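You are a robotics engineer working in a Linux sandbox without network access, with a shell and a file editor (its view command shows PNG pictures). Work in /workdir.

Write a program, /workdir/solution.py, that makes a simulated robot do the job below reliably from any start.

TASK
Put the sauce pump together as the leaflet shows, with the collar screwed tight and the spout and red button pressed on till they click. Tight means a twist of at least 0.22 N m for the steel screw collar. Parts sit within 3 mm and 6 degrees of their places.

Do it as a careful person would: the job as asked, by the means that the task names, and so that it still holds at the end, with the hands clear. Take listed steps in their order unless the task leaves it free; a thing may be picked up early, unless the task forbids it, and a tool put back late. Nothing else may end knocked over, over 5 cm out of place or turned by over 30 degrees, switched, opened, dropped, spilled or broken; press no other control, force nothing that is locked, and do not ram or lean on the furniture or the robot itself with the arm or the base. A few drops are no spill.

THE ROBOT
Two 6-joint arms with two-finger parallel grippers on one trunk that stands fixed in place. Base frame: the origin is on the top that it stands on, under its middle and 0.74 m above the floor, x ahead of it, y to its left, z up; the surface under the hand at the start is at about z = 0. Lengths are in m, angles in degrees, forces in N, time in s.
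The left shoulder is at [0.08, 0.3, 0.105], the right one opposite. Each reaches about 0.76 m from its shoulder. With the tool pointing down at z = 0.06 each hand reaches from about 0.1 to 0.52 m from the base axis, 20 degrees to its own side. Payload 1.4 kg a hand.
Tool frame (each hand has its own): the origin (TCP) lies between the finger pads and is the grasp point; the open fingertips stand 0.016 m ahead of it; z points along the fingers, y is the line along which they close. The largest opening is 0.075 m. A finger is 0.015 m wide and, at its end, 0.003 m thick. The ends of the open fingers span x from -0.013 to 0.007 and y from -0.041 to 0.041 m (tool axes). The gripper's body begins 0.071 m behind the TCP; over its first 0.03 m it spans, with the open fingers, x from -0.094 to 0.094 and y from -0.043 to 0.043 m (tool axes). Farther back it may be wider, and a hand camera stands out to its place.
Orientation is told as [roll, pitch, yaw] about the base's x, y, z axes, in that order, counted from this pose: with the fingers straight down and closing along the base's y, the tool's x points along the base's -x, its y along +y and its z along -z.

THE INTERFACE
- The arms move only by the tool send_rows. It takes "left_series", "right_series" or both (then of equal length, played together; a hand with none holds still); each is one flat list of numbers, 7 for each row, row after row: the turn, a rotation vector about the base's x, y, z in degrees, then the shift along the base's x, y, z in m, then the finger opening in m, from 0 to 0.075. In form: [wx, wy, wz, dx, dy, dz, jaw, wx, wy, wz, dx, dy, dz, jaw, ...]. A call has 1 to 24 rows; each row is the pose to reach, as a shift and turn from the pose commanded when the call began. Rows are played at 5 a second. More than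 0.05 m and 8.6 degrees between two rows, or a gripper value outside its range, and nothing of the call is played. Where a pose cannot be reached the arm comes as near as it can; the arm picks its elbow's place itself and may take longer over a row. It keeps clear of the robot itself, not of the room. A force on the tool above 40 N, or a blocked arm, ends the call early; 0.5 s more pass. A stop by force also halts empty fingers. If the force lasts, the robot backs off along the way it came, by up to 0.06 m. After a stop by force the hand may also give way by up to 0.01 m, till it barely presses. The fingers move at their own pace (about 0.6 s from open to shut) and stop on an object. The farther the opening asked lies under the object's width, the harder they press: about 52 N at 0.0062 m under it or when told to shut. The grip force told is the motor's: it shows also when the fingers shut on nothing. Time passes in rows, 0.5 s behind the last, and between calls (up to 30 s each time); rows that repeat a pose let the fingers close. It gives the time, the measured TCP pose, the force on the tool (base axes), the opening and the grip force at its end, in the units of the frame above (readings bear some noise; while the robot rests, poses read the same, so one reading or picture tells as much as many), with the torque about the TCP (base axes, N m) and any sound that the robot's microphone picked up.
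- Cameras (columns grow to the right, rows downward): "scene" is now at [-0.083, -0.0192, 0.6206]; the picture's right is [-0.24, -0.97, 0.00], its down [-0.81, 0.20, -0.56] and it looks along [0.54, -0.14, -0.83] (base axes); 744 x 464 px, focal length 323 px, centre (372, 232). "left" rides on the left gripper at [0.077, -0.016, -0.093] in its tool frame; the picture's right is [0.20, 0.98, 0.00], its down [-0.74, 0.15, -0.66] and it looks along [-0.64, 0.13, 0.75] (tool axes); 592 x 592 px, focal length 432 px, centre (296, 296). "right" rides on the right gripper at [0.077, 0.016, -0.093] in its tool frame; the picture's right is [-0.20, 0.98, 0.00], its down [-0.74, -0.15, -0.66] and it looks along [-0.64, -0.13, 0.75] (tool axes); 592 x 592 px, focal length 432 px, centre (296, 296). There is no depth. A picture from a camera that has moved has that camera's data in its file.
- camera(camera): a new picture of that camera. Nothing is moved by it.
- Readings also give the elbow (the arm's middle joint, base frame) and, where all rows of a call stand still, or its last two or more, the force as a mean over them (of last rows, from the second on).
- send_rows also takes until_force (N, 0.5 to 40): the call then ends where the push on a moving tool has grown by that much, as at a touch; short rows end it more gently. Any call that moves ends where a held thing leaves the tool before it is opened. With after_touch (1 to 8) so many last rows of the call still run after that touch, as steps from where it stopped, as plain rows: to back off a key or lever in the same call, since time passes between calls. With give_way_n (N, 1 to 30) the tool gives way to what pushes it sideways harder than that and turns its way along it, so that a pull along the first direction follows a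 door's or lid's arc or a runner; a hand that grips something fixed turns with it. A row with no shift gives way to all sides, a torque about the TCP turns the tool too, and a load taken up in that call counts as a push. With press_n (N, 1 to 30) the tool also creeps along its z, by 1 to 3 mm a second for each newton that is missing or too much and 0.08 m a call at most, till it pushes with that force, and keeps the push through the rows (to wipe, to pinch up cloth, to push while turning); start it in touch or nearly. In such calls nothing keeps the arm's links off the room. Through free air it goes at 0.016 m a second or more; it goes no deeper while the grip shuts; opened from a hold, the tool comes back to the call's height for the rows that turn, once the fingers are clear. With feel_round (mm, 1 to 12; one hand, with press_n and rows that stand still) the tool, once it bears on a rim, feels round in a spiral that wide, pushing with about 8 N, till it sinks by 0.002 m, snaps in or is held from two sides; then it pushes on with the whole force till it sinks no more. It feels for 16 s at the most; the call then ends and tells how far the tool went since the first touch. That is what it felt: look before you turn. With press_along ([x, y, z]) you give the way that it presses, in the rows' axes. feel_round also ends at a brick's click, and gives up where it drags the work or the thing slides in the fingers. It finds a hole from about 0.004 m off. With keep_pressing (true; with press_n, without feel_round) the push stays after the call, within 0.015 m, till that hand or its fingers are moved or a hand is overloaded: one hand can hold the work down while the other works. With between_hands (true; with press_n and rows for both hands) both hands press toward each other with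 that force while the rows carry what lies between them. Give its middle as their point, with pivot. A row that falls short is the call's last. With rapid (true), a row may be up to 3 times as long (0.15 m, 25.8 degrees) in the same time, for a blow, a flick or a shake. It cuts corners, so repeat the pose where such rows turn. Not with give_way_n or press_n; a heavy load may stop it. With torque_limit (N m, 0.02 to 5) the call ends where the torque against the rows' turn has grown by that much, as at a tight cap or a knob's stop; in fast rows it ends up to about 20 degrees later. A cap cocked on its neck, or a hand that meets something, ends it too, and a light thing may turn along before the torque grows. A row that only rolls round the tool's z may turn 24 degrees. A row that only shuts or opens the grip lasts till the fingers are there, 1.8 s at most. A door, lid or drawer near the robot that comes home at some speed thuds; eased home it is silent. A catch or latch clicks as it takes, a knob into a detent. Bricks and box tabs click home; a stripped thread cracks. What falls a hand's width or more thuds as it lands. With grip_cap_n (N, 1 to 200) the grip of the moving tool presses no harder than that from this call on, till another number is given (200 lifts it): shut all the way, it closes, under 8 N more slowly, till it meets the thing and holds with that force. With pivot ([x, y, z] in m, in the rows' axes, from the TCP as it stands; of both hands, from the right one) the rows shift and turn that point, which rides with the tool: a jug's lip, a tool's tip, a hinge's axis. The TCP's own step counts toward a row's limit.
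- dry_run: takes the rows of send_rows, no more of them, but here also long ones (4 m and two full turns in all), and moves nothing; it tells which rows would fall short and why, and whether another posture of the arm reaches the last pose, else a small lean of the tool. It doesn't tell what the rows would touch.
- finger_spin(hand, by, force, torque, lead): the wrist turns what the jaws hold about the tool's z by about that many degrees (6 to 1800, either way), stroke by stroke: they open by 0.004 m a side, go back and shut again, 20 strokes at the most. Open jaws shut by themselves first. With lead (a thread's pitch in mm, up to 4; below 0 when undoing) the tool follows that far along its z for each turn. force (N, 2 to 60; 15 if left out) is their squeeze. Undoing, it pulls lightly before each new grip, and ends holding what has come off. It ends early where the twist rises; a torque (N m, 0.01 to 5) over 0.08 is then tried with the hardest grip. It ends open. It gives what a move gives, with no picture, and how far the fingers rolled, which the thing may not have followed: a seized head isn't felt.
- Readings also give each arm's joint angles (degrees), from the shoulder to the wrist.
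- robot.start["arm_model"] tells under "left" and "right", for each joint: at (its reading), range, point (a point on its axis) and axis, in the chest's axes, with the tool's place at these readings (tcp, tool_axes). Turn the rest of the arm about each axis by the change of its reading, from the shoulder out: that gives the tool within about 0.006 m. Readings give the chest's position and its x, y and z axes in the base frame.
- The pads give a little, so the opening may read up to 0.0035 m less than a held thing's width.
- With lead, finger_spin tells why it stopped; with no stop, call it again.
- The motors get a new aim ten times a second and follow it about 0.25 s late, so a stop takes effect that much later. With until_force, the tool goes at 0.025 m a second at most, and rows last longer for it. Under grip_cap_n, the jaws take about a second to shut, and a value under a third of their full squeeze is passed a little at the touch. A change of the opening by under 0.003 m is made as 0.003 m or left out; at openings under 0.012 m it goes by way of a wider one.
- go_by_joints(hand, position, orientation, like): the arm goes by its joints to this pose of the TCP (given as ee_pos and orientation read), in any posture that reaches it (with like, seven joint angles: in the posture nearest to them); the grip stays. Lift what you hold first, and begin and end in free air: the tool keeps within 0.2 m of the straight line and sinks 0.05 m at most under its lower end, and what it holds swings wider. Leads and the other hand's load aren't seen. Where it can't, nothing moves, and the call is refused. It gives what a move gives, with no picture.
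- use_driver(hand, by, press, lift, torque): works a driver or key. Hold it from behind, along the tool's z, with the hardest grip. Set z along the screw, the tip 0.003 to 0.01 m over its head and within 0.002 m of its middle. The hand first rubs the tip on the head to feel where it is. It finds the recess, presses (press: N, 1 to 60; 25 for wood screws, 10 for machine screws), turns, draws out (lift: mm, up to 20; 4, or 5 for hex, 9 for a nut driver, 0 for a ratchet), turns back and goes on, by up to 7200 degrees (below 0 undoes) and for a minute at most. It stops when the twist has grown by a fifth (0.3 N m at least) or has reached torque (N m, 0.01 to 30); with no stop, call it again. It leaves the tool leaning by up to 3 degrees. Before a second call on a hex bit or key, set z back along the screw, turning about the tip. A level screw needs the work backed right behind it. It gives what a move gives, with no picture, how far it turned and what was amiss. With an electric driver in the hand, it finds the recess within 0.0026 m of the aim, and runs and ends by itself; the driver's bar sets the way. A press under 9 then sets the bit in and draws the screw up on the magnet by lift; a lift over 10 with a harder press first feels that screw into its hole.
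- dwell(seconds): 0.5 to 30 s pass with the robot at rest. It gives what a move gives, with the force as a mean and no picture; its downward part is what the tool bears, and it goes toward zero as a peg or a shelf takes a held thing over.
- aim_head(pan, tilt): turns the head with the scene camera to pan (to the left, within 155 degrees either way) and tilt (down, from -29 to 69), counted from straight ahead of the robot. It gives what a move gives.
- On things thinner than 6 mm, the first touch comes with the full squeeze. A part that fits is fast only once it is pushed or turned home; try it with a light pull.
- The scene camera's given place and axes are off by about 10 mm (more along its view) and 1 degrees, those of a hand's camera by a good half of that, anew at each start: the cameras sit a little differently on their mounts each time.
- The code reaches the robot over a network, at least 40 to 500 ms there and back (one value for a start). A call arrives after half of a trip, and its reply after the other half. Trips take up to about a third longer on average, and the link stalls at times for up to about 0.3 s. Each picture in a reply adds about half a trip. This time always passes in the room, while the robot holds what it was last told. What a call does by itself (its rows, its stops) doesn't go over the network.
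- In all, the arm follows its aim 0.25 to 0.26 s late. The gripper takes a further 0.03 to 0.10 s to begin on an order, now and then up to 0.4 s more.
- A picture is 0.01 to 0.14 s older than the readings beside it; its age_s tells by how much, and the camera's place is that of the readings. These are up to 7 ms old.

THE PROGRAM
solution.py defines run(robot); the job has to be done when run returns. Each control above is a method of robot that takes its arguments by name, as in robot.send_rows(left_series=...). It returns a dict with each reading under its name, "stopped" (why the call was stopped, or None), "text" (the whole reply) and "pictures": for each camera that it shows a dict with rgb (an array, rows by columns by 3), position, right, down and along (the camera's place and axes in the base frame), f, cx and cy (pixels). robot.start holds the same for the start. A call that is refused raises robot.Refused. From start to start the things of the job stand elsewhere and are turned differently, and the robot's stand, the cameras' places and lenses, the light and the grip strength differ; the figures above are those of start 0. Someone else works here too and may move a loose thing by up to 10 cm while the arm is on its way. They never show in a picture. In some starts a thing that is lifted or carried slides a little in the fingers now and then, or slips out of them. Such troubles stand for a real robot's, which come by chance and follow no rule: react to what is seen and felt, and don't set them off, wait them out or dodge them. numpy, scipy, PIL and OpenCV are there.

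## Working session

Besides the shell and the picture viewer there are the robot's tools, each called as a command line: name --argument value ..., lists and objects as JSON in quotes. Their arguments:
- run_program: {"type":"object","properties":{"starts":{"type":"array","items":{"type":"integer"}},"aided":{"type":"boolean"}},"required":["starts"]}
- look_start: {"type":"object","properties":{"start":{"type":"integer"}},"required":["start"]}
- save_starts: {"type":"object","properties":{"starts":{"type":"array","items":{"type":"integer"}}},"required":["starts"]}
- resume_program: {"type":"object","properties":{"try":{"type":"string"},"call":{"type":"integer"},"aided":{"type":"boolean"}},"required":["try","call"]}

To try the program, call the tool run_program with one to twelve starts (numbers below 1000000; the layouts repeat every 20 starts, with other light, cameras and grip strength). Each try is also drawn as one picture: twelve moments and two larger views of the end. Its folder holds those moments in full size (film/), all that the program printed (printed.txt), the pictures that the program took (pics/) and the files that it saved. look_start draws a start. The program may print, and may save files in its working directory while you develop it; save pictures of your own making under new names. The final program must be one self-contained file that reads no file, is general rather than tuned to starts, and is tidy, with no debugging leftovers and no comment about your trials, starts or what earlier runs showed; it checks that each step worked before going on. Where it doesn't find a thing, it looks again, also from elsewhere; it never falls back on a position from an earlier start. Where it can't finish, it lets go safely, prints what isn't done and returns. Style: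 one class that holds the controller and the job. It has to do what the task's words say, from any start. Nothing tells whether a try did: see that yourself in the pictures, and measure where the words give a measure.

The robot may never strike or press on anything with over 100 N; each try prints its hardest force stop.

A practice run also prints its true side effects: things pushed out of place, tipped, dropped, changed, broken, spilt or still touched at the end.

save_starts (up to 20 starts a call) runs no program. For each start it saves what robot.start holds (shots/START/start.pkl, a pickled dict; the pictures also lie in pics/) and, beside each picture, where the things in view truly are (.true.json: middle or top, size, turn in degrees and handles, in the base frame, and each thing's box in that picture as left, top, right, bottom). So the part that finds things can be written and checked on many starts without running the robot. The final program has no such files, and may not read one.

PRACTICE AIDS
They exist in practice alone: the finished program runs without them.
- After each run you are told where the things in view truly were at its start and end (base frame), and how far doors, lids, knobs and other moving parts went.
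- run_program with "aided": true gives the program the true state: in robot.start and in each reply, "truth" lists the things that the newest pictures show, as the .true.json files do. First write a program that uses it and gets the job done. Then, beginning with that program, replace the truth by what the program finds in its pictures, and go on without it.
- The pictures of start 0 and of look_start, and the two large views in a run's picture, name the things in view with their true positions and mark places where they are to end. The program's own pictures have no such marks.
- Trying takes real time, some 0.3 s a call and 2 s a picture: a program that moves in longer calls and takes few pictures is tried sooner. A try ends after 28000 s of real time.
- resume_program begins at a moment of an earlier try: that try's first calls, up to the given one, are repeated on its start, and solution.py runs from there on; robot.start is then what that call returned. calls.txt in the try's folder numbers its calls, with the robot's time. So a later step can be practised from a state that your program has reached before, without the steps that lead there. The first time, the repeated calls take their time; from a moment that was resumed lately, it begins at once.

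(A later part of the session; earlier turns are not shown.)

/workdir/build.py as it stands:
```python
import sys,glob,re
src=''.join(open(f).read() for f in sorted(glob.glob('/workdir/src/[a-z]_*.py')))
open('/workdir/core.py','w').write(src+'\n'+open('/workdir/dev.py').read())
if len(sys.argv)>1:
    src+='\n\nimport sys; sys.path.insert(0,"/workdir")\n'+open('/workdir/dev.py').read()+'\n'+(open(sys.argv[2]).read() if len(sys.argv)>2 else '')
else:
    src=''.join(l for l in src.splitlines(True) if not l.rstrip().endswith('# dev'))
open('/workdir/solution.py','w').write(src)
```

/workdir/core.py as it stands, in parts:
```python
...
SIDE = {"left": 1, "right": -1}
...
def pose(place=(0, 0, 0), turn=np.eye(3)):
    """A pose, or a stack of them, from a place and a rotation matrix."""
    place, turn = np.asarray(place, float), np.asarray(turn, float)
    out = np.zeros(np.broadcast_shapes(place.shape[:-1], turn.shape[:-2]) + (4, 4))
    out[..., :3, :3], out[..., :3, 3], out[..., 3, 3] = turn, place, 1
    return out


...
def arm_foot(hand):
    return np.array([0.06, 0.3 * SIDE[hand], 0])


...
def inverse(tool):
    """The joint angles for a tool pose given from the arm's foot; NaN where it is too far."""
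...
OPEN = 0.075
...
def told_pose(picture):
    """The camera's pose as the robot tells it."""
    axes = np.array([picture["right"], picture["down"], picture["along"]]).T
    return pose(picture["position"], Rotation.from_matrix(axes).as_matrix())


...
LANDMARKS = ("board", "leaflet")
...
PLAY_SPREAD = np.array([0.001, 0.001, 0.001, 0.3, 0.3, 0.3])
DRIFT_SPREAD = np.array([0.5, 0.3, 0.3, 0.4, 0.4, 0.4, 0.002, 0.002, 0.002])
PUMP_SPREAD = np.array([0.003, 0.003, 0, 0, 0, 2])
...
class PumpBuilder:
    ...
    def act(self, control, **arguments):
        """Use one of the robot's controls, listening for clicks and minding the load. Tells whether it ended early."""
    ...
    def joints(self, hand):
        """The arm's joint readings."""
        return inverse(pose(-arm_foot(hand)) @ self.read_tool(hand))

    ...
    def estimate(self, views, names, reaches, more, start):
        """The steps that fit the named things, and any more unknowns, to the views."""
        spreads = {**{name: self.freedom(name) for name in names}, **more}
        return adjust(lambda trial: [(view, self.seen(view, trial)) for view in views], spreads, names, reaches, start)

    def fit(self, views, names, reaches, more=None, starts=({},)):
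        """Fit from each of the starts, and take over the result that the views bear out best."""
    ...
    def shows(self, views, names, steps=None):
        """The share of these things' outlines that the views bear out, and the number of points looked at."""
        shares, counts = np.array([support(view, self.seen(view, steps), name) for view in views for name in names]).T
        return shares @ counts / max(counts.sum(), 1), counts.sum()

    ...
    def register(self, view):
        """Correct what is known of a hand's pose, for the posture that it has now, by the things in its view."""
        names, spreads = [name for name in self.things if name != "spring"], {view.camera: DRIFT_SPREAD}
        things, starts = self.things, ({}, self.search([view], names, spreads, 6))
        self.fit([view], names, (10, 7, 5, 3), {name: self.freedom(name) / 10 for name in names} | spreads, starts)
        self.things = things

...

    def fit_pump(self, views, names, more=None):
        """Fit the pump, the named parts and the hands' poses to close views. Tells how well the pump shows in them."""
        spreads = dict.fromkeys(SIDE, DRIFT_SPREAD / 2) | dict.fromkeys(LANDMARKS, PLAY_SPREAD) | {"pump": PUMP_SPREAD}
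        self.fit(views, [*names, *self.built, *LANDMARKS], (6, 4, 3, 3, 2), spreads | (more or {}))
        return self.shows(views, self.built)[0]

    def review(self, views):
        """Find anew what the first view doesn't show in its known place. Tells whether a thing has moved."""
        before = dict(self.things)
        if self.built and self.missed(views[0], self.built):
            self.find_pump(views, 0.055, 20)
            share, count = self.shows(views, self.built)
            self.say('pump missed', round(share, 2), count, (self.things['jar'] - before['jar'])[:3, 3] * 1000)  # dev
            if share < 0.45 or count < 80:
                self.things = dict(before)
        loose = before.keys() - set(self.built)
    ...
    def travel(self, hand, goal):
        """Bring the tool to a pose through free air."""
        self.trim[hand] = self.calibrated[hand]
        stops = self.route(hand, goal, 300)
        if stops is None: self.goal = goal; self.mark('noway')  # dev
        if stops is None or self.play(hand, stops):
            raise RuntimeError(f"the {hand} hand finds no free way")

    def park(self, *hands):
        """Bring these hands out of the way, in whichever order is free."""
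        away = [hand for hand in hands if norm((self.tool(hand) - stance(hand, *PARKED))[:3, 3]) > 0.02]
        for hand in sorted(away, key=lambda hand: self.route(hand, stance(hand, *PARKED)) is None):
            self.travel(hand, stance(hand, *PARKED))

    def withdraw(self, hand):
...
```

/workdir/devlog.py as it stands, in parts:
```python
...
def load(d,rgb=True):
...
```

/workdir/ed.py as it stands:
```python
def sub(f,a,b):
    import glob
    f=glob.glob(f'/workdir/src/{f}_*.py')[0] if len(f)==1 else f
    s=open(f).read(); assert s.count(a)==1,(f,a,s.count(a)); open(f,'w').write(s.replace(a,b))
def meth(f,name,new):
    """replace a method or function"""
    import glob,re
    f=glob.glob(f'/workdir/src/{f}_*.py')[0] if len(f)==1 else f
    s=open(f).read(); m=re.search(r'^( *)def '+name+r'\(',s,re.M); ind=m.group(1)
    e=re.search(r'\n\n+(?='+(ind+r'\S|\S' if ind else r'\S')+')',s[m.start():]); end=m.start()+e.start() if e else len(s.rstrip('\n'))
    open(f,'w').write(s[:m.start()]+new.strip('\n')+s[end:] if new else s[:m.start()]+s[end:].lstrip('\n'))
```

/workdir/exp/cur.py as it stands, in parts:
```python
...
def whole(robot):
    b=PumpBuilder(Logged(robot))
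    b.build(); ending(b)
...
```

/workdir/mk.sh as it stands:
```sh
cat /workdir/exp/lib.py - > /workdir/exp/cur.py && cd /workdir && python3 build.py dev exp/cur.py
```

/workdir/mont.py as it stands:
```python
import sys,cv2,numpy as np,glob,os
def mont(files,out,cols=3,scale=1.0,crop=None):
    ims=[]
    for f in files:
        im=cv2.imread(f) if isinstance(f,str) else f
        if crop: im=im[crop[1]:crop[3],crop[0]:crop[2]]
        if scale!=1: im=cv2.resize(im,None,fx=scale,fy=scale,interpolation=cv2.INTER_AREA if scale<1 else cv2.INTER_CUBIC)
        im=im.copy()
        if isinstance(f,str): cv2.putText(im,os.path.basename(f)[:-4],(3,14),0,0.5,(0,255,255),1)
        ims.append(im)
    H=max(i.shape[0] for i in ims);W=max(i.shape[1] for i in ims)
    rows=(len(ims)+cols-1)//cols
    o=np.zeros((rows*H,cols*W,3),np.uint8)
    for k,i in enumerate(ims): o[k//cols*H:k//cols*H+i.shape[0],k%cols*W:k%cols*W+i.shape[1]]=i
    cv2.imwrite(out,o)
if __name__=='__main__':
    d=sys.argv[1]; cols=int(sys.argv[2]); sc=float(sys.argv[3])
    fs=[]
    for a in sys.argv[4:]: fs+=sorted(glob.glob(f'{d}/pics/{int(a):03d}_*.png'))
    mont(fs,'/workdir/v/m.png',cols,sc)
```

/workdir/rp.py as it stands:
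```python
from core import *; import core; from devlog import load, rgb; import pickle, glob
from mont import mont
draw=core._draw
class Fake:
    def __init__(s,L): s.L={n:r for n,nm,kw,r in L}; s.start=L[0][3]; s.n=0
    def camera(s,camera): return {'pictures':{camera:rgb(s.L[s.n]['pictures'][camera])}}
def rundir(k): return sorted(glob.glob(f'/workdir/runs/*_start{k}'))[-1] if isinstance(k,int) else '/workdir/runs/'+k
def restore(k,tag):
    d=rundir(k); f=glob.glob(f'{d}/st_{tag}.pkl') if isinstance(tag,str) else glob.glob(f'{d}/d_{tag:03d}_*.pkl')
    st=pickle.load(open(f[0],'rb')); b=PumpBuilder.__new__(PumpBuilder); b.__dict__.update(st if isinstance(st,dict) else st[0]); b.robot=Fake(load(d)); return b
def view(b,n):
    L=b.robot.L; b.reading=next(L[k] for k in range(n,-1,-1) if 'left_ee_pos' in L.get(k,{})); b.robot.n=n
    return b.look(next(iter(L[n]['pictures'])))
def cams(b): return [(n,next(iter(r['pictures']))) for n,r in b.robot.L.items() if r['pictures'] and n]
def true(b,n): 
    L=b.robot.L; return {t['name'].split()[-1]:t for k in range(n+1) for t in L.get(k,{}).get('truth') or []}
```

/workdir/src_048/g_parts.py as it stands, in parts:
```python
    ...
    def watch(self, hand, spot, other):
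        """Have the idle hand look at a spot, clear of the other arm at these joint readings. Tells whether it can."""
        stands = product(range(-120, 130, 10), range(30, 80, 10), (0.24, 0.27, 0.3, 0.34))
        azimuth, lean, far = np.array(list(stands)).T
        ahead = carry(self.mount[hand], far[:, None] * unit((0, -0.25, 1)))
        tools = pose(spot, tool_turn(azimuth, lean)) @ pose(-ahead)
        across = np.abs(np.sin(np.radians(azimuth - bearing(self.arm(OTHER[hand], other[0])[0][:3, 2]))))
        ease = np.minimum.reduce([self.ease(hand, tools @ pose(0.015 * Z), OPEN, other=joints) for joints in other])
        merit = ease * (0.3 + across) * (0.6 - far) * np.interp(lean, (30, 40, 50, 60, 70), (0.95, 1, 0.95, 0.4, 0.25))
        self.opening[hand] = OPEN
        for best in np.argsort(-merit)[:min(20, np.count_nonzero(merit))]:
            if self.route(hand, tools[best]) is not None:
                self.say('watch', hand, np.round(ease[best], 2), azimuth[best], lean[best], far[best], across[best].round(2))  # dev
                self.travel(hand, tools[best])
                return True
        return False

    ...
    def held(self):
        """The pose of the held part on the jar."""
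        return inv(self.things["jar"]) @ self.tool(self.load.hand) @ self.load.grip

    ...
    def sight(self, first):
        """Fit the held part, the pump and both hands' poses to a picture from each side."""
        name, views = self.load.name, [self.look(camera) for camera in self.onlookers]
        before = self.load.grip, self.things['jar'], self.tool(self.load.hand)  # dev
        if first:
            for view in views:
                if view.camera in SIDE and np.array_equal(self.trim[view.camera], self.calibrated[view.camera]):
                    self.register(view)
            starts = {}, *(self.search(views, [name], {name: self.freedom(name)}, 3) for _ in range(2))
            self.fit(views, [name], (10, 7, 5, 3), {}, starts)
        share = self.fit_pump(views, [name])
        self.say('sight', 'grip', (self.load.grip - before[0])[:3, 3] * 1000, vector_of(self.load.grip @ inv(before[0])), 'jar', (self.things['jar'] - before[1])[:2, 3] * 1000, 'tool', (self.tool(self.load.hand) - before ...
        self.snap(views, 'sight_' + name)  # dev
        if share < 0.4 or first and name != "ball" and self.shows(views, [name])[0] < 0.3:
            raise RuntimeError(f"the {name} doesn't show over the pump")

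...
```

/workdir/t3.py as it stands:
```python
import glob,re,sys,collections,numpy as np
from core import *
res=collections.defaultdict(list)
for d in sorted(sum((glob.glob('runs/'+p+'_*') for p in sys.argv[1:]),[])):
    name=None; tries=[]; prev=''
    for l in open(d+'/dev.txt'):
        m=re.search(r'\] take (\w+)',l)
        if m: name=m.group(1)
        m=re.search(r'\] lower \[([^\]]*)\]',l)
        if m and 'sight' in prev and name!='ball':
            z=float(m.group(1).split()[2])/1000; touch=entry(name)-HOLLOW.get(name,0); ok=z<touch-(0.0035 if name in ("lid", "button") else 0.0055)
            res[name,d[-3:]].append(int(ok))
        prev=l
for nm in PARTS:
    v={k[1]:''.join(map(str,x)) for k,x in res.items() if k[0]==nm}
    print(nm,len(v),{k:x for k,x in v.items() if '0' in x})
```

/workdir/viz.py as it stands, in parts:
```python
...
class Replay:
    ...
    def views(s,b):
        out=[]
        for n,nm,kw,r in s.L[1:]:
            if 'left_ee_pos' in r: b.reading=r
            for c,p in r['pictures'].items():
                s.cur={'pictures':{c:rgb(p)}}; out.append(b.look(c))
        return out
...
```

```bash
cd /workdir && export OMP_NUM_THREADS=1 OPENBLAS_NUM_THREADS=1 && cat > t13.py <<'E'
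from rp import *
np.set_printoptions(precision=2)
out=[];N=0
for d in sorted(glob.glob('runs/04[67]_*'))+['runs/050_start1035']:
    L=load(d); b=restore(d[5:],'survey'); last={}
    tags={int(f.split('/d_')[1][:3]):f.split('/d_')[1][4:-4] for f in glob.glob(d+'/d_*.pkl')}
    for n,nm,kw,r in L:
        if 'left_ee_pos' in r:
            b.reading=r
            for h in SIDE:
                if h+'_series' in kw: last[h]=n
        elif nm=='camera' and kw['camera'] in SIDE:
            h=kw['camera']; N+=1
            q=inverse(pose(-arm_foot(h))@told_pose(r['pictures'][h])@inv(b.told_mount[h])); dq=q-b.joints(h)
            out.append((np.abs(dq[:3]).max(),d[5:],n,n-last.get(h,0),tags.get(n) or tags.get(n+1),h,dq,q.round()))
a=np.array([o[0] for o in out]); print(N,np.percentile(a,[50,90,97,99,100]))
for o in sorted(out,key=lambda o:-o[0])[:30]: print(*o[1:])
E
python3 t13.py; grep -h "sight grip" runs/04[567]_*/dev.txt | python3 -c "
import sys,re,numpy as np
r=np.array([[int(x) for x in re.findall(r'\[([\d ]+)\] at',l)[0].split()] for l in sys.stdin]); print(len(r)); print(np.sort(r,0)[:12])"
```

```text
1836 [0.13 0.29 0.43 0.6  1.05]
046_start171 134 3 sight_spring right [-1.05 -0.14  0.09  0.02  0.82 -0.6 ] [ 43. -57.  28.  68.   5.  -2.]
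046_start171 138 7 sight_spring right [-1.03 -0.11  0.1  -0.01  0.81 -0.6 ] [ 43. -57.  28.  68.   5.  -2.]
046_start171 142 11 sight_spring right [-0.94 -0.12  0.1   0.01  0.74 -0.54] [ 43. -57.  28.  68.   5.  -2.]
046_start174 96 3 sight_ball right [ 0.94  0.04  0.01 -0.02 -0.4   0.27] [ 55. -57.  27.  72.   4.  -6.]
046_start174 119 3 sight_spring right [ 0.81 -0.04  0.14 -0.15 -0.52  0.47] [ 53. -56.  27.  72.   6.  -8.]
046_start175 38 3 sight_lid right [ 0.74 -0.03  0.05 -0.   -0.34  0.22] [ 69. -52.  36.  63. -12.  11.]
046_start176 38 3 sight_lid left [ 0.02  0.44 -0.73  0.45 -0.03  0.05] [-55.  32. -40.  70. -11.  25.]
046_start175 92 3 sight_ball right [ 0.71 -0.04  0.03  0.04 -0.47  0.27] [ 69. -47.  25.  68. -12.  11.]
047_start182 378 9 sight_button left [-0.71 -0.16 -0.05 -0.53  0.43 -0.99] [ 14. -49.  18.  82. -51.  47.]
047_start182 182 17 sight_collar left [-0.69 -0.1  -0.09 -0.46  0.47 -0.91] [ 13. -52.  25.  76. -50.  45.]
047_start182 188 23 sight_collar left [-0.68 -0.08 -0.09 -0.45  0.46 -0.91] [ 13. -52.  25.  76. -50.  45.]
047_start182 191 26 sight_collar left [-0.68 -0.07 -0.1  -0.43  0.45 -0.89] [ 13. -52.  25.  76. -50.  45.]
047_start182 185 20 sight_collar left [-0.68 -0.09 -0.09 -0.45  0.46 -0.9 ] [ 13. -52.  25.  76. -50.  45.]
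047_start182 168 3 sight_collar left [-0.66 -0.12 -0.06 -0.48  0.46 -0.94] [ 13. -52.  25.  76. -50.  45.]
047_start187 122 10 sight_barrel right [-0.64 -0.04 -0.    0.06  0.52 -0.42] [ 36. -55.  31.  69.   6.  -1.]
047_start186 78 3 sight_barrel right [-0.62 -0.13  0.06 -0.02  0.57 -0.18] [ 44. -55.  27.  63.  -4.   6.]
047_start186 134 3 sight_spring right [ 0.62 -0.18  0.11  0.03 -0.56  0.36] [ 45. -54.  25.  64.  -5.   7.]
047_start184 106 3 sight_ball right [ 0.61 -0.09 -0.01 -0.12 -0.54  0.51] [ 24. -49.  26.  70.  29. -27.]
047_start187 114 3 sight_barrel left [-0.02  0.32 -0.61  0.32 -0.02  0.05] [-59.  21. -38.  63.  -4.   0.]
047_start182 372 3 sight_button left [-0.6  -0.11 -0.08 -0.44  0.36 -0.88] [ 14. -49.  18.  82. -51.  47.]
047_start186 388 3 sight_button left [ 0.05 -0.25  0.6  -0.4  -0.02  0.03] [-58.  29. -51.  70.   3.   0.]
047_start182 383 14 sight_button left [-0.59 -0.11 -0.08 -0.4   0.35 -0.83] [ 14. -49.  18.  82. -51.  47.]
046_start178 130 1 sight_spring left [ 0.03  0.26 -0.57  0.11 -0.14  0.15] [-81.  20.  -6.  69.  57.  89.]
047_start182 392 23 sight_button left [-0.57 -0.13 -0.08 -0.37  0.34 -0.78] [ 14. -49.  18.  82. -51.  47.]
047_start187 191 10 sight_spring right [-0.57 -0.02  0.07 -0.    0.44 -0.39] [ 33. -55.  30.  70.   8.  -3.]
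047_start187 119 7 sight_barrel right [-0.55 -0.03 -0.    0.04  0.45 -0.36] [ 36. -55.  31.  69.   6.  -1.]
046_start173 54 3 sight_lid left [-0.55  0.12 -0.11 -0.03  0.53 -0.29] [-50. -49.  34.  53.  -7.   3.]
047_start187 195 14 sight_spring right [-0.55 -0.01  0.07 -0.    0.44 -0.39] [ 33. -55.  30.  70.   8.  -3.]
047_start182 173 8 sight_collar left [-0.54 -0.01 -0.11 -0.3   0.31 -0.65] [ 13. -52.  25.  76. -50.  45.]
046_start171 22 1 None right [-0.06 -0.25  0.52 -0.33  0.04  0.  ] [ 62.  14. -25.  63.   1.   0.]
771
[[ 0  0  0  0  0 34]
 [ 0  0  0  0  0 35]
 [ 5  0  0  0  0 40]
 [17  0  0  0  0 41]
 [21  0  0  0  0 42]
 [25  0  0  0  0 43]
 [25  0  0  0  0 45]
 [26  0  0  0  0 48]
 [26  0  0  0  0 49]
 [26  0  0  0  0 51]
 [26  0  0  0  0 51]
 [27  0  0  0  0 51]]
```

```bash
cd /workdir && export OMP_NUM_THREADS=1 OPENBLAS_NUM_THREADS=1 && python3 - <<'E'
from ed import *
meth('d','fit_pump','''    def fit_pump(self, views, names, more=None):
        """Fit the pump, the named parts and the hands' poses to close views. Tells how well the pump shows in them.

        Where it shows badly, an arm may have moved within the play of its joints, which the readings don't tell.
        """
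        spreads = dict.fromkeys(SIDE, DRIFT_SPREAD / 2) | dict.fromkeys(LANDMARKS, PLAY_SPREAD) | {"pump": PUMP_SPREAD}
        task = views, [*names, *self.built, *LANDMARKS], (6, 4, 3, 3, 2), spreads | (more or {})
        if self.shows(views, self.built, self.estimate(*task, {}))[0] < 0.5:
            self.say('register anew')  # dev
            for view in views:
                if view.camera in SIDE:
                    self.register(view)
        self.fit(*task)
        return self.shows(views, self.built)[0]
''')
sub('f','''        """Bring the tool to a pose through free air."""
''','''        """Bring the tool to a pose through free air, and let the arm stop swinging there."""
''')
sub('f','''            raise RuntimeError(f"the {hand} hand finds no free way")
''','''            raise RuntimeError(f"the {hand} hand finds no free way")
        for _ in range(8):
            before = self.reading[hand + "_joint angles"]
            self.act("dwell", seconds=0.5)
            if np.allclose(self.reading[hand + "_joint angles"], before, rtol=0, atol=0.15):
                break
            self.say('swings', hand, _, np.array(self.reading[hand + "_joint angles"]) - before)  # dev
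''')
sub('g','''        self.opening[hand] = OPEN
        for best in np.argsort(-merit)[:min(20''','''        if self.failures:  # look from another place this time
            merit *= self.chance.uniform(0.1, 1, len(merit))
        self.opening[hand] = OPEN
        for best in np.argsort(-merit)[:min(20''')
E
python3 build.py && grep -n "def watch" -A22 src/g_parts.py | tail -12 && cat devlog.py | head -40 && SAY=1 python3 - <<'E'
from rp import *
import time
b=restore('050_start1035',40); vs=[view(b,43),view(b,44)]
t=time.time(); print(b.fit_pump(vs,['lid']), time.time()-t, b.held()[:3,3]*1000, b.things['jar'][:3,3]*1000,[b.shows([v],['lid']) for v in vs])
t=time.time(); print(b.fit_pump(vs,['lid']), time.time()-t, b.held()[:3,3]*1000)
E
```

```text
70-        self.opening[hand] = OPEN
71-        for best in np.argsort(-merit)[:min(20, np.count_nonzero(merit))]:
72-            if self.route(hand, tools[best]) is not None:
73-                self.say('watch', hand, np.round(ease[best], 2), azimuth[best], lean[best], far[best], across[best].round(2))  # dev
74-                self.travel(hand, tools[best])
75-                return True
76-        return False
77-
78-    def bring(self):
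79-        """Carry the held part over the pump, with the idle hand or else the head looking on."""
80-        hand, name, held = self.load.hand, self.load.name, inv(self.load.grip)
81-        for _ in range(3):
import pickle, numpy as np
class Logged:
    """dev only: records every call and reply"""
    def __init__(s, robot):
        s._r=robot; s.start=robot.start; s.Refused=robot.Refused; s._f=open('log.pkl','wb'); s.n=0; s.truth=robot.start.get('truth')
        s._put('start',{},robot.start)
    def _put(s,name,kw,r):
        d={k:v for k,v in r.items() if k!='pictures'}
        d['pictures']={c:{k:v for k,v in p.items() if k!='rgb'} for c,p in r.get('pictures',{}).items()}
        pickle.dump((s.n,name,kw,d),s._f); s._f.flush()
    def __getattr__(s,name):
        def call(**kw):
            s.n+=1
            r=getattr(s._r,name)(**kw); s._put(name,kw,r); s.truth=r.get('truth',s.truth); return r
        return call
def load(d,rgb=True):
    import glob,cv2,re
    out=[]; f=open(d+'/log.pkl','rb')
    while True:
        try: out.append(pickle.load(f))
        except EOFError: break
    if rgb:
        fs={}
        for p in sorted(glob.glob(d+'/pics/*.png'),key=lambda p:int(p.split('/')[-1].split('_')[0])): fs.setdefault(p[:-4].split('_')[-1],[]).append(p)
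        for n,name,kw,r in out:
            for c,p in r['pictures'].items():
                if fs.get(c): p['file']=fs[c].pop(0)
    return out
def rgb(p):
    import cv2
    return dict(p,rgb=cv2.imread(p['file'])[:,:,::-1].copy())
register anew
0.7008020698288547 1.3488562107086182 [  2.5  -1.6 119. ] [251.9 -22.   12. ] [(0.7573608688105198, 460.0), (0.6830620950626545, 318.0)]
0.6980097956100526 0.25858402252197266 [  2.5  -1.6 119. ]
```

```bash
cd /workdir && sh mk.sh <<'E'
def run(robot): whole(robot)
E
```

```text
(no output)
```

run_program --starts '[1035,191,192,193,194,195,196,197,198,199]' --aided true

```text
start 1035: the program ran to its end; ended at 767 s after 443 calls; force stops 0; side effects: none; picture: runs/051_start1035/film.png
truly, at the start (base frame, m): steel pump jar middle [0.249, -0.023, 0.068], turned -16.0 degrees; black pump lid middle [0.358, 0.223, 0.029], turned 179.0 degrees; white pump barrel middle [0.347, 0.392, 0.065], turned -145.0 degrees; steel valve ball middle [0.255, 0.194, 0.03], turned -87.0 degrees; steel spring middle [0.444, 0.396, 0.04], turned 49.0 degrees; blue piston middle [0.404, 0.1, 0.052], turned -31.0 degrees; steel screw collar middle [0.286, -0.149, 0.025], turned -40.0 degrees; black pump spout middle [0.31, -0.241, 0.029], turned -62.0 degrees; red push button middle [0.206, -0.132, 0.016], turned 88.0 degrees; ball rest middle [0.255, 0.194, 0.018], turned -87.0 degrees; green prep board middle [0.336, 0.047, 0.006], turned -87.0 degrees; sauce pump leaflet middle [0.6, 0.036, 0.133], turned -90.0 degrees
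truly, at the end (base frame, m): steel pump jar middle [0.244, -0.026, 0.068], turned -23.0 degrees; black pump lid middle [0.244, -0.026, 0.133], turned 155.0 degrees; blue piston middle [0.244, -0.026, 0.17], turned -67.0 degrees; steel screw collar middle [0.244, -0.026, 0.15], turned -55.0 degrees; black pump spout middle [0.232, -0.054, 0.213], turned -23.0 degrees; red push button middle [0.244, -0.026, 0.23], turned 142.0 degrees; ball rest middle [0.255, 0.194, 0.017], turned -87.0 degrees; green prep board middle [0.336, 0.047, 0.006], turned -87.0 degrees
The pump is put together.

start 191: the program ran to its end; ended at 944 s after 480 calls; force stops 0; side effects: none; picture: runs/051_start191/film.png
truly, at the start (base frame, m): steel pump jar middle [0.215, -0.038, 0.068], turned 101.0 degrees; black pump lid middle [0.39, -0.072, 0.029], turned 95.0 degrees; white pump barrel middle [0.349, 0.162, 0.065], turned 38.0 degrees; steel valve ball middle [0.261, 0.07, 0.03], turned -90.0 degrees; steel spring middle [0.401, 0.259, 0.04], turned -178.0 degrees; blue piston middle [0.449, -0.232, 0.052], turned 69.0 degrees; steel screw collar middle [0.464, -0.353, 0.025], turned 59.0 degrees; black pump spout middle [0.325, -0.419, 0.029], turned 71.0 degrees; red push button middle [0.222, -0.304, 0.02], turned -112.0 degrees; green prep board middle [0.336, -0.08, 0.006], turned -90.0 degrees; ball rest middle [0.261, 0.07, 0.018], turned -90.0 degrees; sauce pump leaflet middle [0.609, -0.065, 0.133], turned -88.0 degrees
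truly, at the end (base frame, m): steel pump jar middle [0.27, -0.067, 0.068], turned 83.0 degrees; black pump lid middle [0.27, -0.067, 0.133], turned 81.0 degrees; blue piston middle [0.27, -0.067, 0.17], turned 100.0 degrees; steel screw collar middle [0.27, -0.067, 0.15], turned 87.0 degrees; black pump spout middle [0.3, -0.071, 0.213], turned 82.0 degrees; red push button middle [0.27, -0.067, 0.23], turned -91.0 degrees; green prep board middle [0.336, -0.08, 0.006], turned -90.0 degrees; ball rest middle [0.261, 0.073, 0.017], turned -89.0 degrees
The pump is put together.

start 192: the program ran to its end; ended at 976 s after 453 calls; force stops 0; side effects: none; picture: runs/051_start192/film.png
truly, at the start (base frame, m): steel pump jar middle [0.219, -0.047, 0.068], turned -162.0 degrees; black pump lid middle [0.393, 0.083, 0.029], turned -87.0 degrees; white pump barrel middle [0.343, 0.293, 0.065], turned -53.0 degrees; steel valve ball middle [0.213, 0.076, 0.03], turned -88.0 degrees; steel spring middle [0.258, 0.157, 0.04], turned -154.0 degrees; blue piston middle [0.395, -0.014, 0.052], turned -44.0 degrees; steel screw collar middle [0.322, -0.369, 0.025], turned 108.0 degrees; red push button middle [0.422, -0.328, 0.02], turned -53.0 degrees; green prep board middle [0.293, -0.071, 0.006], turned -88.0 degrees; sauce pump leaflet middle [0.56, -0.06, 0.133], turned -90.0 degrees; ball rest middle [0.213, 0.076, 0.018], turned -88.0 degrees
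truly, at the end (base frame, m): steel pump jar middle [0.219, -0.046, 0.068], turned -164.0 degrees; black pump lid middle [0.219, -0.046, 0.133], turned -166.0 degrees; blue piston middle [0.219, -0.046, 0.17], turned -48.0 degrees; steel screw collar middle [0.219, -0.046, 0.15], turned 143.0 degrees; black pump spout middle [0.211, -0.016, 0.213], turned -165.0 degrees; red push button middle [0.219, -0.046, 0.23], turned -2.0 degrees; ball rest middle [0.212, 0.077, 0.017], turned -88.0 degrees; green prep board middle [0.293, -0.071, 0.006], turned -88.0 degrees; sauce pump leaflet middle [0.56, -0.06, 0.133], turned -90.0 degrees
Trouble with the collar: the collar slipped out of the right hand
The pump is put together.

start 193: the program ran to its end; ended at 910 s after 470 calls; force stops 0; side effects: none; picture: runs/051_start193/film.png
truly, at the start (base frame, m): steel pump jar middle [0.211, 0.011, 0.068], turned 109.0 degrees; black pump lid middle [0.396, -0.132, 0.029], turned -164.0 degrees; white pump barrel middle [0.491, 0.274, 0.048], turned 168.0 degrees; steel valve ball middle [0.251, 0.123, 0.03], turned -87.0 degrees; steel spring middle [0.351, 0.321, 0.04], turned 126.0 degrees; blue piston middle [0.376, 0.047, 0.052], turned -37.0 degrees; steel screw collar middle [0.447, -0.299, 0.025], turned -25.0 degrees; black pump spout middle [0.313, -0.284, 0.029], turned -167.0 degrees; red push button middle [0.244, -0.144, 0.02], turned 30.0 degrees; ball rest middle [0.251, 0.123, 0.018], turned -87.0 degrees; sauce pump leaflet middle [0.601, 0.081, 0.133], turned -88.0 degrees; green prep board middle [0.332, -0.023, 0.006], turned -87.0 degrees
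truly, at the end (base frame, m): steel pump jar middle [0.281, 0.003, 0.068], turned -3.0 degrees; black pump lid middle [0.281, 0.003, 0.133], turned 175.0 degrees; blue piston middle [0.281, 0.004, 0.17], turned -3.0 degrees; steel screw collar middle [0.281, 0.003, 0.15], turned 28.0 degrees; black pump spout middle [0.28, -0.027, 0.213], turned -2.0 degrees; red push button middle [0.281, 0.004, 0.23], turned 69.0 degrees; ball rest middle [0.251, 0.124, 0.018], turned -88.0 degrees; sauce pump leaflet middle [0.601, 0.081, 0.133], turned -88.0 degrees; green prep board middle [0.333, -0.023, 0.006], turned -87.0 degrees
The pump is put together.

start 194: the program ran to its end; ended at 884 s after 455 calls; force stops 0; side effects: none; picture: runs/051_start194/film.png
truly, at the start (base frame, m): steel pump jar middle [0.223, -0.048, 0.068], turned -89.0 degrees; black pump lid middle [0.345, 0.122, 0.029], turned -89.0 degrees; white pump barrel middle [0.287, 0.227, 0.065], turned -168.0 degrees; steel valve ball middle [0.225, 0.104, 0.03], turned -89.0 degrees; steel spring middle [0.22, 0.164, 0.04], turned 73.0 degrees; blue piston middle [0.329, -0.241, 0.052], turned -111.0 degrees; steel screw collar middle [0.381, -0.312, 0.025], turned -135.0 degrees; black pump spout middle [0.185, -0.338, 0.029], turned -130.0 degrees; red push button middle [0.191, -0.152, 0.02], turned -68.0 degrees; ball rest middle [0.225, 0.104, 0.018], turned -89.0 degrees; green prep board middle [0.304, -0.045, 0.006], turned -89.0 degrees; sauce pump leaflet middle [0.559, 0.024, 0.133], turned -89.0 degrees
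truly, at the end (base frame, m): steel pump jar middle [0.218, -0.051, 0.068], turned -98.0 degrees; black pump lid middle [0.218, -0.051, 0.133], turned -99.0 degrees; blue piston middle [0.218, -0.051, 0.17], turned -82.0 degrees; steel screw collar middle [0.218, -0.051, 0.15], turned -107.0 degrees; black pump spout middle [0.187, -0.047, 0.213], turned -97.0 degrees; red push button middle [0.218, -0.051, 0.23], turned -115.0 degrees; ball rest middle [0.225, 0.104, 0.018], turned -89.0 degrees; green prep board middle [0.304, -0.044, 0.006], turned -89.0 degrees; sauce pump leaflet middle [0.559, 0.024, 0.133], turned -89.0 degrees
The pump is put together.

start 195: the program ran to its end; ended at 808 s after 457 calls; force stops 0; side effects: none; picture: runs/051_start195/film.png
truly, at the start (base frame, m): steel pump jar middle [0.249, -0.023, 0.068], turned -16.0 degrees; black pump lid middle [0.358, 0.223, 0.029], turned 179.0 degrees; white pump barrel middle [0.347, 0.392, 0.065], turned -145.0 degrees; steel valve ball middle [0.255, 0.194, 0.03], turned -87.0 degrees; steel spring middle [0.444, 0.396, 0.04], turned 49.0 degrees; blue piston middle [0.404, 0.1, 0.052], turned -31.0 degrees; steel screw collar middle [0.286, -0.149, 0.025], turned -40.0 degrees; black pump spout middle [0.31, -0.241, 0.029], turned -62.0 degrees; red push button middle [0.206, -0.132, 0.016], turned 88.0 degrees; ball rest middle [0.255, 0.194, 0.018], turned -87.0 degrees; green prep board middle [0.336, 0.047, 0.006], turned -87.0 degrees; sauce pump leaflet middle [0.6, 0.036, 0.133], turned -90.0 degrees
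truly, at the end (base frame, m): steel pump jar middle [0.249, -0.022, 0.068], turned -17.0 degrees; black pump lid middle [0.249, -0.022, 0.133], turned 161.0 degrees; blue piston middle [0.25, -0.022, 0.17], turned -63.0 degrees; steel screw collar middle [0.249, -0.022, 0.15], turned -50.0 degrees; black pump spout middle [0.24, -0.051, 0.213], turned -18.0 degrees; red push button middle [0.25, -0.022, 0.23], turned 130.0 degrees; ball rest middle [0.255, 0.195, 0.017], turned -87.0 degrees; green prep board middle [0.336, 0.047, 0.006], turned -87.0 degrees
The pump is put together.

start 196: the program ran to its end; ended at 824 s after 458 calls; force stops 0; side effects: none; picture: runs/051_start196/film.png
truly, at the start (base frame, m): steel pump jar middle [0.322, -0.08, 0.068], turned -52.0 degrees; black pump lid middle [0.396, 0.087, 0.029], turned 158.0 degrees; white pump barrel middle [0.401, 0.294, 0.065], turned -69.0 degrees; steel valve ball middle [0.265, 0.09, 0.03], turned -90.0 degrees; steel spring middle [0.215, 0.134, 0.04], turned 18.0 degrees; blue piston middle [0.44, -0.181, 0.052], turned -54.0 degrees; steel screw collar middle [0.37, -0.391, 0.025], turned 122.0 degrees; black pump spout middle [0.173, -0.338, 0.02], turned -115.0 degrees; red push button middle [0.203, -0.161, 0.016], turned 31.0 degrees; ball rest middle [0.265, 0.09, 0.018], turned -90.0 degrees; green prep board middle [0.34, -0.06, 0.006], turned -90.0 degrees; sauce pump leaflet middle [0.611, 0.07, 0.133], turned -84.0 degrees
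truly, at the end (base frame, m): steel pump jar middle [0.322, -0.08, 0.068], turned -53.0 degrees; black pump lid middle [0.322, -0.08, 0.133], turned 125.0 degrees; blue piston middle [0.322, -0.08, 0.17], turned -38.0 degrees; steel screw collar middle [0.322, -0.08, 0.15], turned 146.0 degrees; black pump spout middle [0.297, -0.097, 0.213], turned -55.0 degrees; red push button middle [0.322, -0.08, 0.23], turned -67.0 degrees; ball rest middle [0.266, 0.09, 0.018], turned -90.0 degrees; green prep board middle [0.34, -0.06, 0.006], turned -90.0 degrees
The pump is put together.

start 197: the program ran to its end; ended at 847 s after 464 calls; force stops 0; side effects: none; picture: runs/051_start197/film.png
truly, at the start (base frame, m): steel pump jar middle [0.178, -0.012, 0.068], turned -90.0 degrees; black pump lid middle [0.332, 0.13, 0.029], turned -11.0 degrees; white pump barrel middle [0.479, 0.31, 0.017], turned -80.0 degrees; steel valve ball middle [0.215, 0.14, 0.03], turned -90.0 degrees; steel spring middle [0.29, 0.364, 0.04], turned -157.0 degrees; blue piston middle [0.348, -0.049, 0.052], turned -122.0 degrees; steel screw collar middle [0.375, -0.294, 0.025], turned 70.0 degrees; black pump spout middle [0.212, -0.272, 0.029], turned 100.0 degrees; red push button middle [0.153, 0.163, 0.016], turned 72.0 degrees; ball rest middle [0.215, 0.14, 0.018], turned -90.0 degrees; sauce pump leaflet middle [0.551, 0.01, 0.133], turned -88.0 degrees; green prep board middle [0.29, -0.01, 0.006], turned -90.0 degrees
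truly, at the end (base frame, m): steel pump jar middle [0.257, 0.006, 0.068], turned -1.0 degrees; black pump lid middle [0.257, 0.006, 0.133], turned -3.0 degrees; blue piston middle [0.258, 0.006, 0.17], turned -176.0 degrees; steel screw collar middle [0.257, 0.006, 0.15], turned 106.0 degrees; black pump spout middle [0.256, -0.025, 0.213], turned -4.0 degrees; red push button middle [0.258, 0.006, 0.23], turned -34.0 degrees; ball rest middle [0.215, 0.139, 0.017], turned -90.0 degrees
The pump is put together.

start 198: the program ran to its end; ended at 754 s after 421 calls; force stops 0; side effects: none; picture: runs/051_start198/film.png
truly, at the start (base frame, m): steel pump jar middle [0.324, -0.021, 0.068], turned -100.0 degrees; black pump lid middle [0.431, 0.159, 0.029], turned -100.0 degrees; white pump barrel middle [0.309, 0.207, 0.065], turned -93.0 degrees; steel valve ball middle [0.265, 0.14, 0.03], turned -90.0 degrees; steel spring middle [0.506, 0.257, 0.011], turned -90.0 degrees; blue piston middle [0.34, -0.137, 0.052], turned -138.0 degrees; steel screw collar middle [0.396, -0.291, 0.025], turned -167.0 degrees; black pump spout middle [0.334, -0.251, 0.029], turned 174.0 degrees; red push button middle [0.233, -0.136, 0.02], turned 88.0 degrees; ball rest middle [0.265, 0.14, 0.018], turned -90.0 degrees; green prep board middle [0.34, -0.01, 0.006], turned -90.0 degrees; sauce pump leaflet middle [0.617, 0.016, 0.133], turned -91.0 degrees
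truly, at the end (base frame, m): steel pump jar middle [0.323, -0.02, 0.068], turned -102.0 degrees; black pump lid middle [0.323, -0.02, 0.133], turned -104.0 degrees; blue piston middle [0.323, -0.02, 0.17], turned -160.0 degrees; steel screw collar middle [0.323, -0.02, 0.15], turned -144.0 degrees; black pump spout middle [0.293, -0.013, 0.213], turned -104.0 degrees; red push button middle [0.323, -0.02, 0.23], turned 125.0 degrees; ball rest middle [0.266, 0.141, 0.018], turned -89.0 degrees; green prep board middle [0.34, -0.01, 0.006], turned -90.0 degrees
The pump is put together.

start 199: the program ran to its end; ended at 1054 s after 494 calls; force stops 0; side effects: none; picture: runs/051_start199/film.png
truly, at the start (base frame, m): steel pump jar middle [0.212, -0.07, 0.068], turned 30.0 degrees; black pump lid middle [0.419, 0.095, 0.029], turned -143.0 degrees; white pump barrel middle [0.153, 0.065, 0.017], turned -111.0 degrees; steel valve ball middle [0.265, 0.04, 0.03], turned -90.0 degrees; steel spring middle [0.369, 0.304, 0.011], turned -180.0 degrees; blue piston middle [0.425, -0.151, 0.052], turned 175.0 degrees; steel screw collar middle [0.43, -0.403, 0.025], turned -173.0 degrees; black pump spout middle [0.238, -0.388, 0.029], turned 92.0 degrees; red push button middle [0.363, -0.443, 0.02], turned 77.0 degrees; green prep board middle [0.34, -0.11, 0.006], turned -90.0 degrees; sauce pump leaflet middle [0.61, -0.11, 0.133], turned -90.0 degrees; ball rest middle [0.265, 0.04, 0.018], turned -90.0 degrees
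truly, at the end (base frame, m): steel pump jar middle [0.28, -0.067, 0.068], turned 26.0 degrees; black pump lid middle [0.28, -0.067, 0.133], turned -156.0 degrees; blue piston middle [0.28, -0.067, 0.17], turned -174.0 degrees; steel screw collar middle [0.28, -0.067, 0.15], turned -151.0 degrees; black pump spout middle [0.293, -0.095, 0.213], turned 25.0 degrees; red push button middle [0.28, -0.067, 0.23], turned 126.0 degrees; green prep board middle [0.34, -0.11, 0.006], turned -90.0 degrees; ball rest middle [0.264, 0.04, 0.018], turned -91.0 degrees; sauce pump leaflet middle [0.61, -0.11, 0.133], turned -90.0 degrees
The pump is put together.
```

```bash
cd /workdir; grep -c swings runs/051_*/dev.txt; grep -h swings runs/051_*/dev.txt | awk '{print $5}' | sort | uniq -c; grep swings runs/051_*/dev.txt | grep -v " 0 \[" | cut -c1-150 | head -20; grep -B1 -A1 "register anew" runs/051_*/dev.txt | cut -c1-220 | head -40; python3 t3.py 051 | tail -40
```

```text
runs/051_start1035/dev.txt:6
runs/051_start191/dev.txt:0
runs/051_start192/dev.txt:0
runs/051_start193/dev.txt:4
runs/051_start194/dev.txt:1
runs/051_start195/dev.txt:7
runs/051_start196/dev.txt:2
runs/051_start197/dev.txt:0
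runs/051_start198/dev.txt:1
runs/051_start199/dev.txt:1
     22 0
jar 0 {}
lid 10 {}
barrel 10 {}
ball 0 {}
spring 9 {}
piston 9 {}
collar 10 {}
spout 10 {}
button 10 {}
```

```bash
cd /workdir && export OMP_NUM_THREADS=1 OPENBLAS_NUM_THREADS=1 && cat src/e_plan.py
```

```text
    # ---- planning

    def hand_beads(self, hand, opening, spare=()):
        """Spheres that wrap a hand and its load, in the tool frame."""
        points = [finger_points(opening)]
        if self.load and self.load.hand == hand and self.load.name not in spare:
            points.append(carry(self.load.grip, np.vstack(skin(self.load.name))))
        out = opening / 2 + 0.01
        heels = [beads((-0.048, y, -0.042), (-0.078, y, -0.064), 3, 0.013) for y in (out, -out)]
        return np.vstack([at_height(np.vstack(points), 0), body_beads(hand), *heels])

    def arm_beads(self, hand, joints, rigid):
        """Centres and radii of the spheres that wrap an arm beyond its shoulder, at each of these joint readings."""
        tools, ends = self.arm(hand, joints)
        centres = np.concatenate([carry(tools, rigid[:, :3]), link_beads(ends)[..., SHOULDER_BEADS:, :3]], -2)
        return centres, np.r_[rigid[:, 3], LINK_RADII[SHOULDER_BEADS:]]

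    def gaps(self, hand, joints, opening, spare=(), other=None):
        """At each of these joint readings, the least gap to the floor, to the things and the room, and to the robot.

        other holds the joint readings of the other arm, which is taken as parked without them.
        """
        centres, radii = self.arm_beads(hand, joints, self.hand_beads(hand, opening, spare))
        floor = (centres[..., 2] - radii - floor_under(self.things["board"], centres, -0.005)).min(1)
        gap = (np.minimum(0.66 - centres[..., 0], 0.56 - centres[..., 1]) - radii).min(1)
        for name in self.things.keys() - {"board", *spare}:
            local = carry(inv(self.things[name]), centres)
            near = (norm(local - middle(name), axis=-1) < size(name) + 0.09).any(0)
            gap = np.minimum(gap, (distance(name, local[:, near], name == "jar") - radii[near]).min(1, initial=9))
        idle, few = OTHER[hand], thinned(radii)
        other = self.solve(idle, stance(idle, *PARKED)) if other is None else other
        points, sizes = self.arm_beads(idle, other, self.hand_beads(idle, OPEN))
        trunk = beads(arm_foot(idle), arm_foot(idle) + 0.2 * Z, 7, 0.082)
        robot = np.vstack([MAST, trunk, np.c_[points, sizes + 0.055][thinned(sizes)]])
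        apart = (cdist(centres[:, few].reshape(-1, 3), robot[:, :3]) - robot[:, 3]).min(1)
        apart = (apart.reshape(len(centres), -1) - radii[few]).min(1)
        wide = self.hand_beads(hand, OPEN, spare)  # the robot guards itself against fingers that are wide open
        own = [own_gap(wide[thinned(wide[:, 3])], *posture) for posture in (forward(joints), self.arm(hand, joints))]
        steady = norm(forward(joints)[1][:, -2, :2], axis=1) - 0.04  # a wrist over the foot lets the arm swing round
        return np.array([floor, gap, np.min([apart, steady, np.min(own, 0) + self.daring], 0)])

    def ease(self, hand, tools, opening, spare=(), other=None):
        """How easily the hand takes each of a stack of tool poses, from 0 for not at all to 1."""
        joints = self.solve(hand, tools).reshape(-1, 6)
        ease = ramp(joint_room(joints), 1, 16)
        reached = np.flatnonzero(ease)
        for first in range(0, len(reached), 100):
            some = reached[first:first + 100]
            floor, *gaps = self.gaps(hand, joints[some], opening, spare, other)
            ease[some] = np.minimum(ease[some], ramp(np.min(gaps, 0), 0.001, 0.014) * (floor > 0))
        return (ease * (1 - np.nan_to_num(np.abs(joints[:, 4:]).sum(1)) / 1500)).reshape(tools.shape[:-2])

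    def crowding(self, hand, stops):
        """How crowded the way through these joint readings is: 0 with ample room, over 1 if it may touch something."""
        way = joint_way([self.joints(hand), *stops], 0.012)
        places = forward(way)[0][:, :3, 3]
        gaps = self.gaps(hand, way, self.opening[hand], other=self.joints(OTHER[hand]))
        need = np.minimum(gaps[:, :1] + 0.15 * norm(places - places[0], axis=1),
                          np.maximum(gaps[:, -1:], 0) + 0.15 * norm(places - places[-1], axis=1))
        touch = np.maximum(np.minimum(need - 0.01, [[0.012], [0.012], [0]]) - gaps, 0).sum()
        return 1 + touch if touch else max((np.minimum(need - 0.002, [[0.03], [0.03], [0.015]]) - gaps).max(), 0)

    def route(self, hand, goal, patience=0):
        """Joint readings by way of which the arm gets to a tool pose clear of everything, or None.

        Where no usual way is free, the best one is bent at random, so many times at the most.
        """
        ends = np.array([self.joints(hand), self.solve(hand, goal)])
        if joint_room(ends[1]) < 0:
            return None
        above = np.clip(self.solve(hand, pose(0.12 * Z) @ np.array([self.tool(hand), goal])), JOINT_LOW, JOINT_HIGH)
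        rises = [(self.solve(hand, stance(hand, *posture)) - ends) * (0, 1, 1, 1, 1, 0) for posture in (PARKED, TUCKED)]
        rises.append(np.nan_to_num(above - ends))
        least, best = np.inf, None
        for rise, shares in product(rises, sorted(product((0, 0.2, 0.5, 1), repeat=2), key=sum)):
            stops = np.vstack([ends + rise * np.array(shares)[:, None], ends[1]])
            least, best = min((least, best), (self.crowding(hand, stops), stops), key=lambda way: way[0])
            if least == 0:
                return stops
        best = np.array([(ends[0] + best[0]) / 2, best[0], (best[0] + best[1]) / 2, *best[1:]])
        for _ in range(patience * (least > 1)):
            bend = np.outer([*self.chance.integers(2, size=4), 0], self.chance.normal(size=6))
            stops = np.clip(best + bend * self.chance.choice((3, 8, 20)), JOINT_LOW, JOINT_HIGH)
            least, best = min((least, best), (self.crowding(hand, stops), stops), key=lambda way: way[0])
            if least < 0.005:
                break
        return best if least < 1 else None

    def seats(self, name):
        """The poses that a part may have on the jar, at the height of the jar's foot."""
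        return self.things["jar"] @ turned(Z, np.arange(0, 360, PERIOD.get(name, 10)))

    def seat_ease(self, hand, name, seats, held):
        """How easily the hand brings a part, held like this, down into each of these seats."""
        heights = np.stack(np.broadcast_arrays(entry(name) + HOVER, release_height(name, held)), -1)
        tools = seats[..., None, :, :] @ pose(heights[..., None] * Z) @ held[..., None, :, :]
        return self.ease(hand, tools, gape(name), (name, *self.built[1:])).min(-1) * ~by_nozzle(held)

    def seating(self, hand, name):
        """How easily the hand seats a part, for each of its holds."""
        grid, liking = holds(name)
        if name == "ball":
            return self.seat_ease(hand, name, self.seats(name), BALL_HOLD).max() * liking
        seats = self.seats(name)[:, None, None] if name in PERIOD else self.things["jar"]
        return self.seat_ease(hand, name, seats, grid).max(0) * liking

    def approaches(self, hand, name, tools):
        """Two tool poses from which to come to each hold on a part, along the fingers or from above, and their ease."""
        starts = np.array([tools @ BACK_OFF, LIFT @ LIFT @ tools])
        return starts, np.minimum(self.ease(hand, starts, gape(name), (name,)).T, (1, 0.4)).T

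    def handling(self, hand, name, tools, wish):
        """How easily the hand takes a part, or sets it down, at each of these tool poses that is wished for."""
        spare = (name, "rest") if name == "ball" else (name,)
        ease = np.minimum(wish, ramp(np.abs(tools[..., 2, 1]), 0.75, 0.1) * (tools[..., 2, 2] < -0.2))
        for missed in (tool for side, tool in self.misses if side == hand):
            unlike = np.maximum(norm((tools - missed)[..., :3, 3], axis=-1) / 0.04, norm(tools - missed, axis=(-2, -1)))
            ease = ease * (0.4 + 0.6 * ramp(unlike, 0.3, 1))
        for step in (tools, LIFT @ tools):
            ease[ease > 0] = np.minimum(ease[ease > 0], self.ease(hand, step[ease > 0], gape(name), spare))
        ease[ease > 0] = np.minimum(ease[ease > 0], self.approaches(hand, name, tools[ease > 0])[1].max(0))
        return ease * (1 - 0.3 * ramp(norm(tools[..., :3, 3].mean(axis=(0, 1)) - arm_foot(hand)), 0.35, 0.65))

    def grasps(self, name, frame, wishes=None):
        """The ways to take a part from this pose: hand, pose and the merit of each hold, given each hand's wishes."""
        grid, liking = holds(name)
        return [(hand, start, self.handling(hand, name, start @ grid, wishes[hand] if wishes else liking))
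                for hand, start in product(SIDE, alike(name, frame))]

    def best_grasp(self, name, grasps, worth=1, stopover=None):
        """The best hold among these ways to take a part."""
        hand, start, merits = max(grasps, key=lambda grasp: grasp[2].max())
        best = np.unravel_index(merits.argmax(), merits.shape)
        return way_to_take(merits[best] * worth, hand, start, holds(name)[0][best], stopover)

    def stopovers(self, name, near, toppled=False):
        """Poses in which a part may be set down on free parts of the board, the best places first."""
        board = self.things["board"]
        places = carry(board, square(0.01, 32))
        places = places[floor_under(board, places, 0.065 if name == "jar" else 0.045) > 0]
        others = np.vstack([carry(frame, np.vstack(skin(other))) for other, frame in self.things.items()
                            if other not in (name, "board")])
        room = cdist(places[:, :2], others[:, :2]).min(1) - {"jar": 0.07, "lid": 0.075}.get(name, 0.025)
        score = np.minimum(room, 0.02 if name == "jar" else 0.07) * 2 - norm(places[:, :2] - near, axis=1)
        for _ in range(6):
            place = places[score.argmax()]
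            score[norm(places - place, axis=1) < 0.06] = -9
            for attitude in attitudes(name, board, place, 30, toppled):
                frame = pose(place - carry(attitude, middle(name)) * (1, 1, 0)) @ attitude
                level = slant(frame) < 1 or slant(frame) > 80
                if level and min(distance(name, carry(inv(frame), others))) > 0.008:
                    yield frame

    def access(self, jar):
        """How little the pump, standing in this pose, would cramp the arms and keep them from the parts: 1 at best."""
        things, merits = self.things, [3 * (norm(jar[:2, 3] - arm_foot(hand)[:2]) - 0.15) for hand in SIDE]
        for name in things.keys() & PARTS.keys() - {"jar"}:
            self.things = {other: things[other] for other in (name, *LANDMARKS)}
            self.things |= {other: jar @ pose(PARTS[other].seat * Z) for other in list(PARTS)[:list(PARTS).index(name)]}
            merits.append(self.best_grasp(name, self.grasps(name, things[name])).merit)
        self.things = things
        return np.prod(0.3 + 0.7 * ramp(np.array(merits), 0, 0.5))

    def best_way(self, name):
        """The best way to take a part: for its seat, or else for a stopover from which it can be taken for its seat."""
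        frame, best = self.things[name], way_to_take()
        if name != "jar":
            seating = {hand: self.seating(hand, name) for hand in SIDE}
            best = self.best_grasp(name, self.grasps(name, frame, seating))
        if best.merit < 0.5 and name != "ball":
            taking = self.grasps(name, frame)
            enough = min(0.5, 0.985 * DETOUR * self.best_grasp(name, taking).merit)
            for stopover in self.stopovers(name, WORK_PLACE if name == "jar" else handy(frame)):
                if best.merit >= enough:
                    break
                tools = stopover @ holds(name)[0]
                there = [(hand, start, self.handling(hand, name, tools, merits)) for hand, start, merits in taking]
                option = self.best_grasp(name, there, DETOUR, stopover)
                if option.merit > best.merit and name == "jar":
                    option.merit *= self.access(stopover)
                elif option.merit > best.merit:
                    onward = self.best_grasp(name, self.grasps(name, stopover, seating), DETOUR)
                    option.merit = min(option.merit, onward.merit)
                best = max(best, option, key=lambda way: way.merit)
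        return best

    def righting(self, name):
        """The best way to take a toppled part and set it down so turned that it drops onto its foot, or its side."""
        frame, grid, best = self.things[name], righting_holds(name), way_to_take()
        starts = frame @ turned(Z, [0] if name == "spout" else np.arange(0, 360, 15))
        tilts = np.outer([90] if slant(frame) > 120 else [5, 15, 25, 35], (1, -1)).ravel()
        ends = np.array(list(self.stopovers(name, handy(frame))))
        ends = ends if name == "spout" else ends[:, None] @ turned(Z, np.arange(0, 360, 30))
        ends = laid(name, (ends[..., None, :, :] @ turned(Y, tilts)).reshape(-1, 4, 4), BOARD_TOP)
        for hand in SIDE:
            tools = starts[:, None] @ grid
            taking = self.handling(hand, name, tools, np.abs(tools[..., 2, 1]) < 0.15)
            for index in np.flatnonzero(taking.max(0) > best.merit):
                steps = [ends @ grid[index] @ step for step in (np.eye(4), BACK_OFF)]
                ease = self.ease(hand, np.array(steps), min(span(name, grid[index]) + 0.03, OPEN), (name,)).min(0)
                merits = np.minimum(ease, taking[:, index].max()) * (1 - slant(ends) / 200)
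                if merits.max() > best.merit:
                    start = starts[taking[:, index].argmax()]
                    best = way_to_take(merits.max(), hand, start, grid[index], ends[merits.argmax()])
        return best

    def plan(self, name):
        """How to take a part. Failing a good way, the hand dares nearer to its own arm, which the robot guards."""
        for self.daring in (0, 0.005, 0.01):
            best = self.righting(name) if name in TOPPLED and slant(self.things[name]) > 60 else self.best_way(name)
            if best.merit > 0.08:
                break
        if best.merit <= 0:
            self.refute(name, self.things[name])
            raise RuntimeError(f"no hand can get at the {name}")
        return best
```

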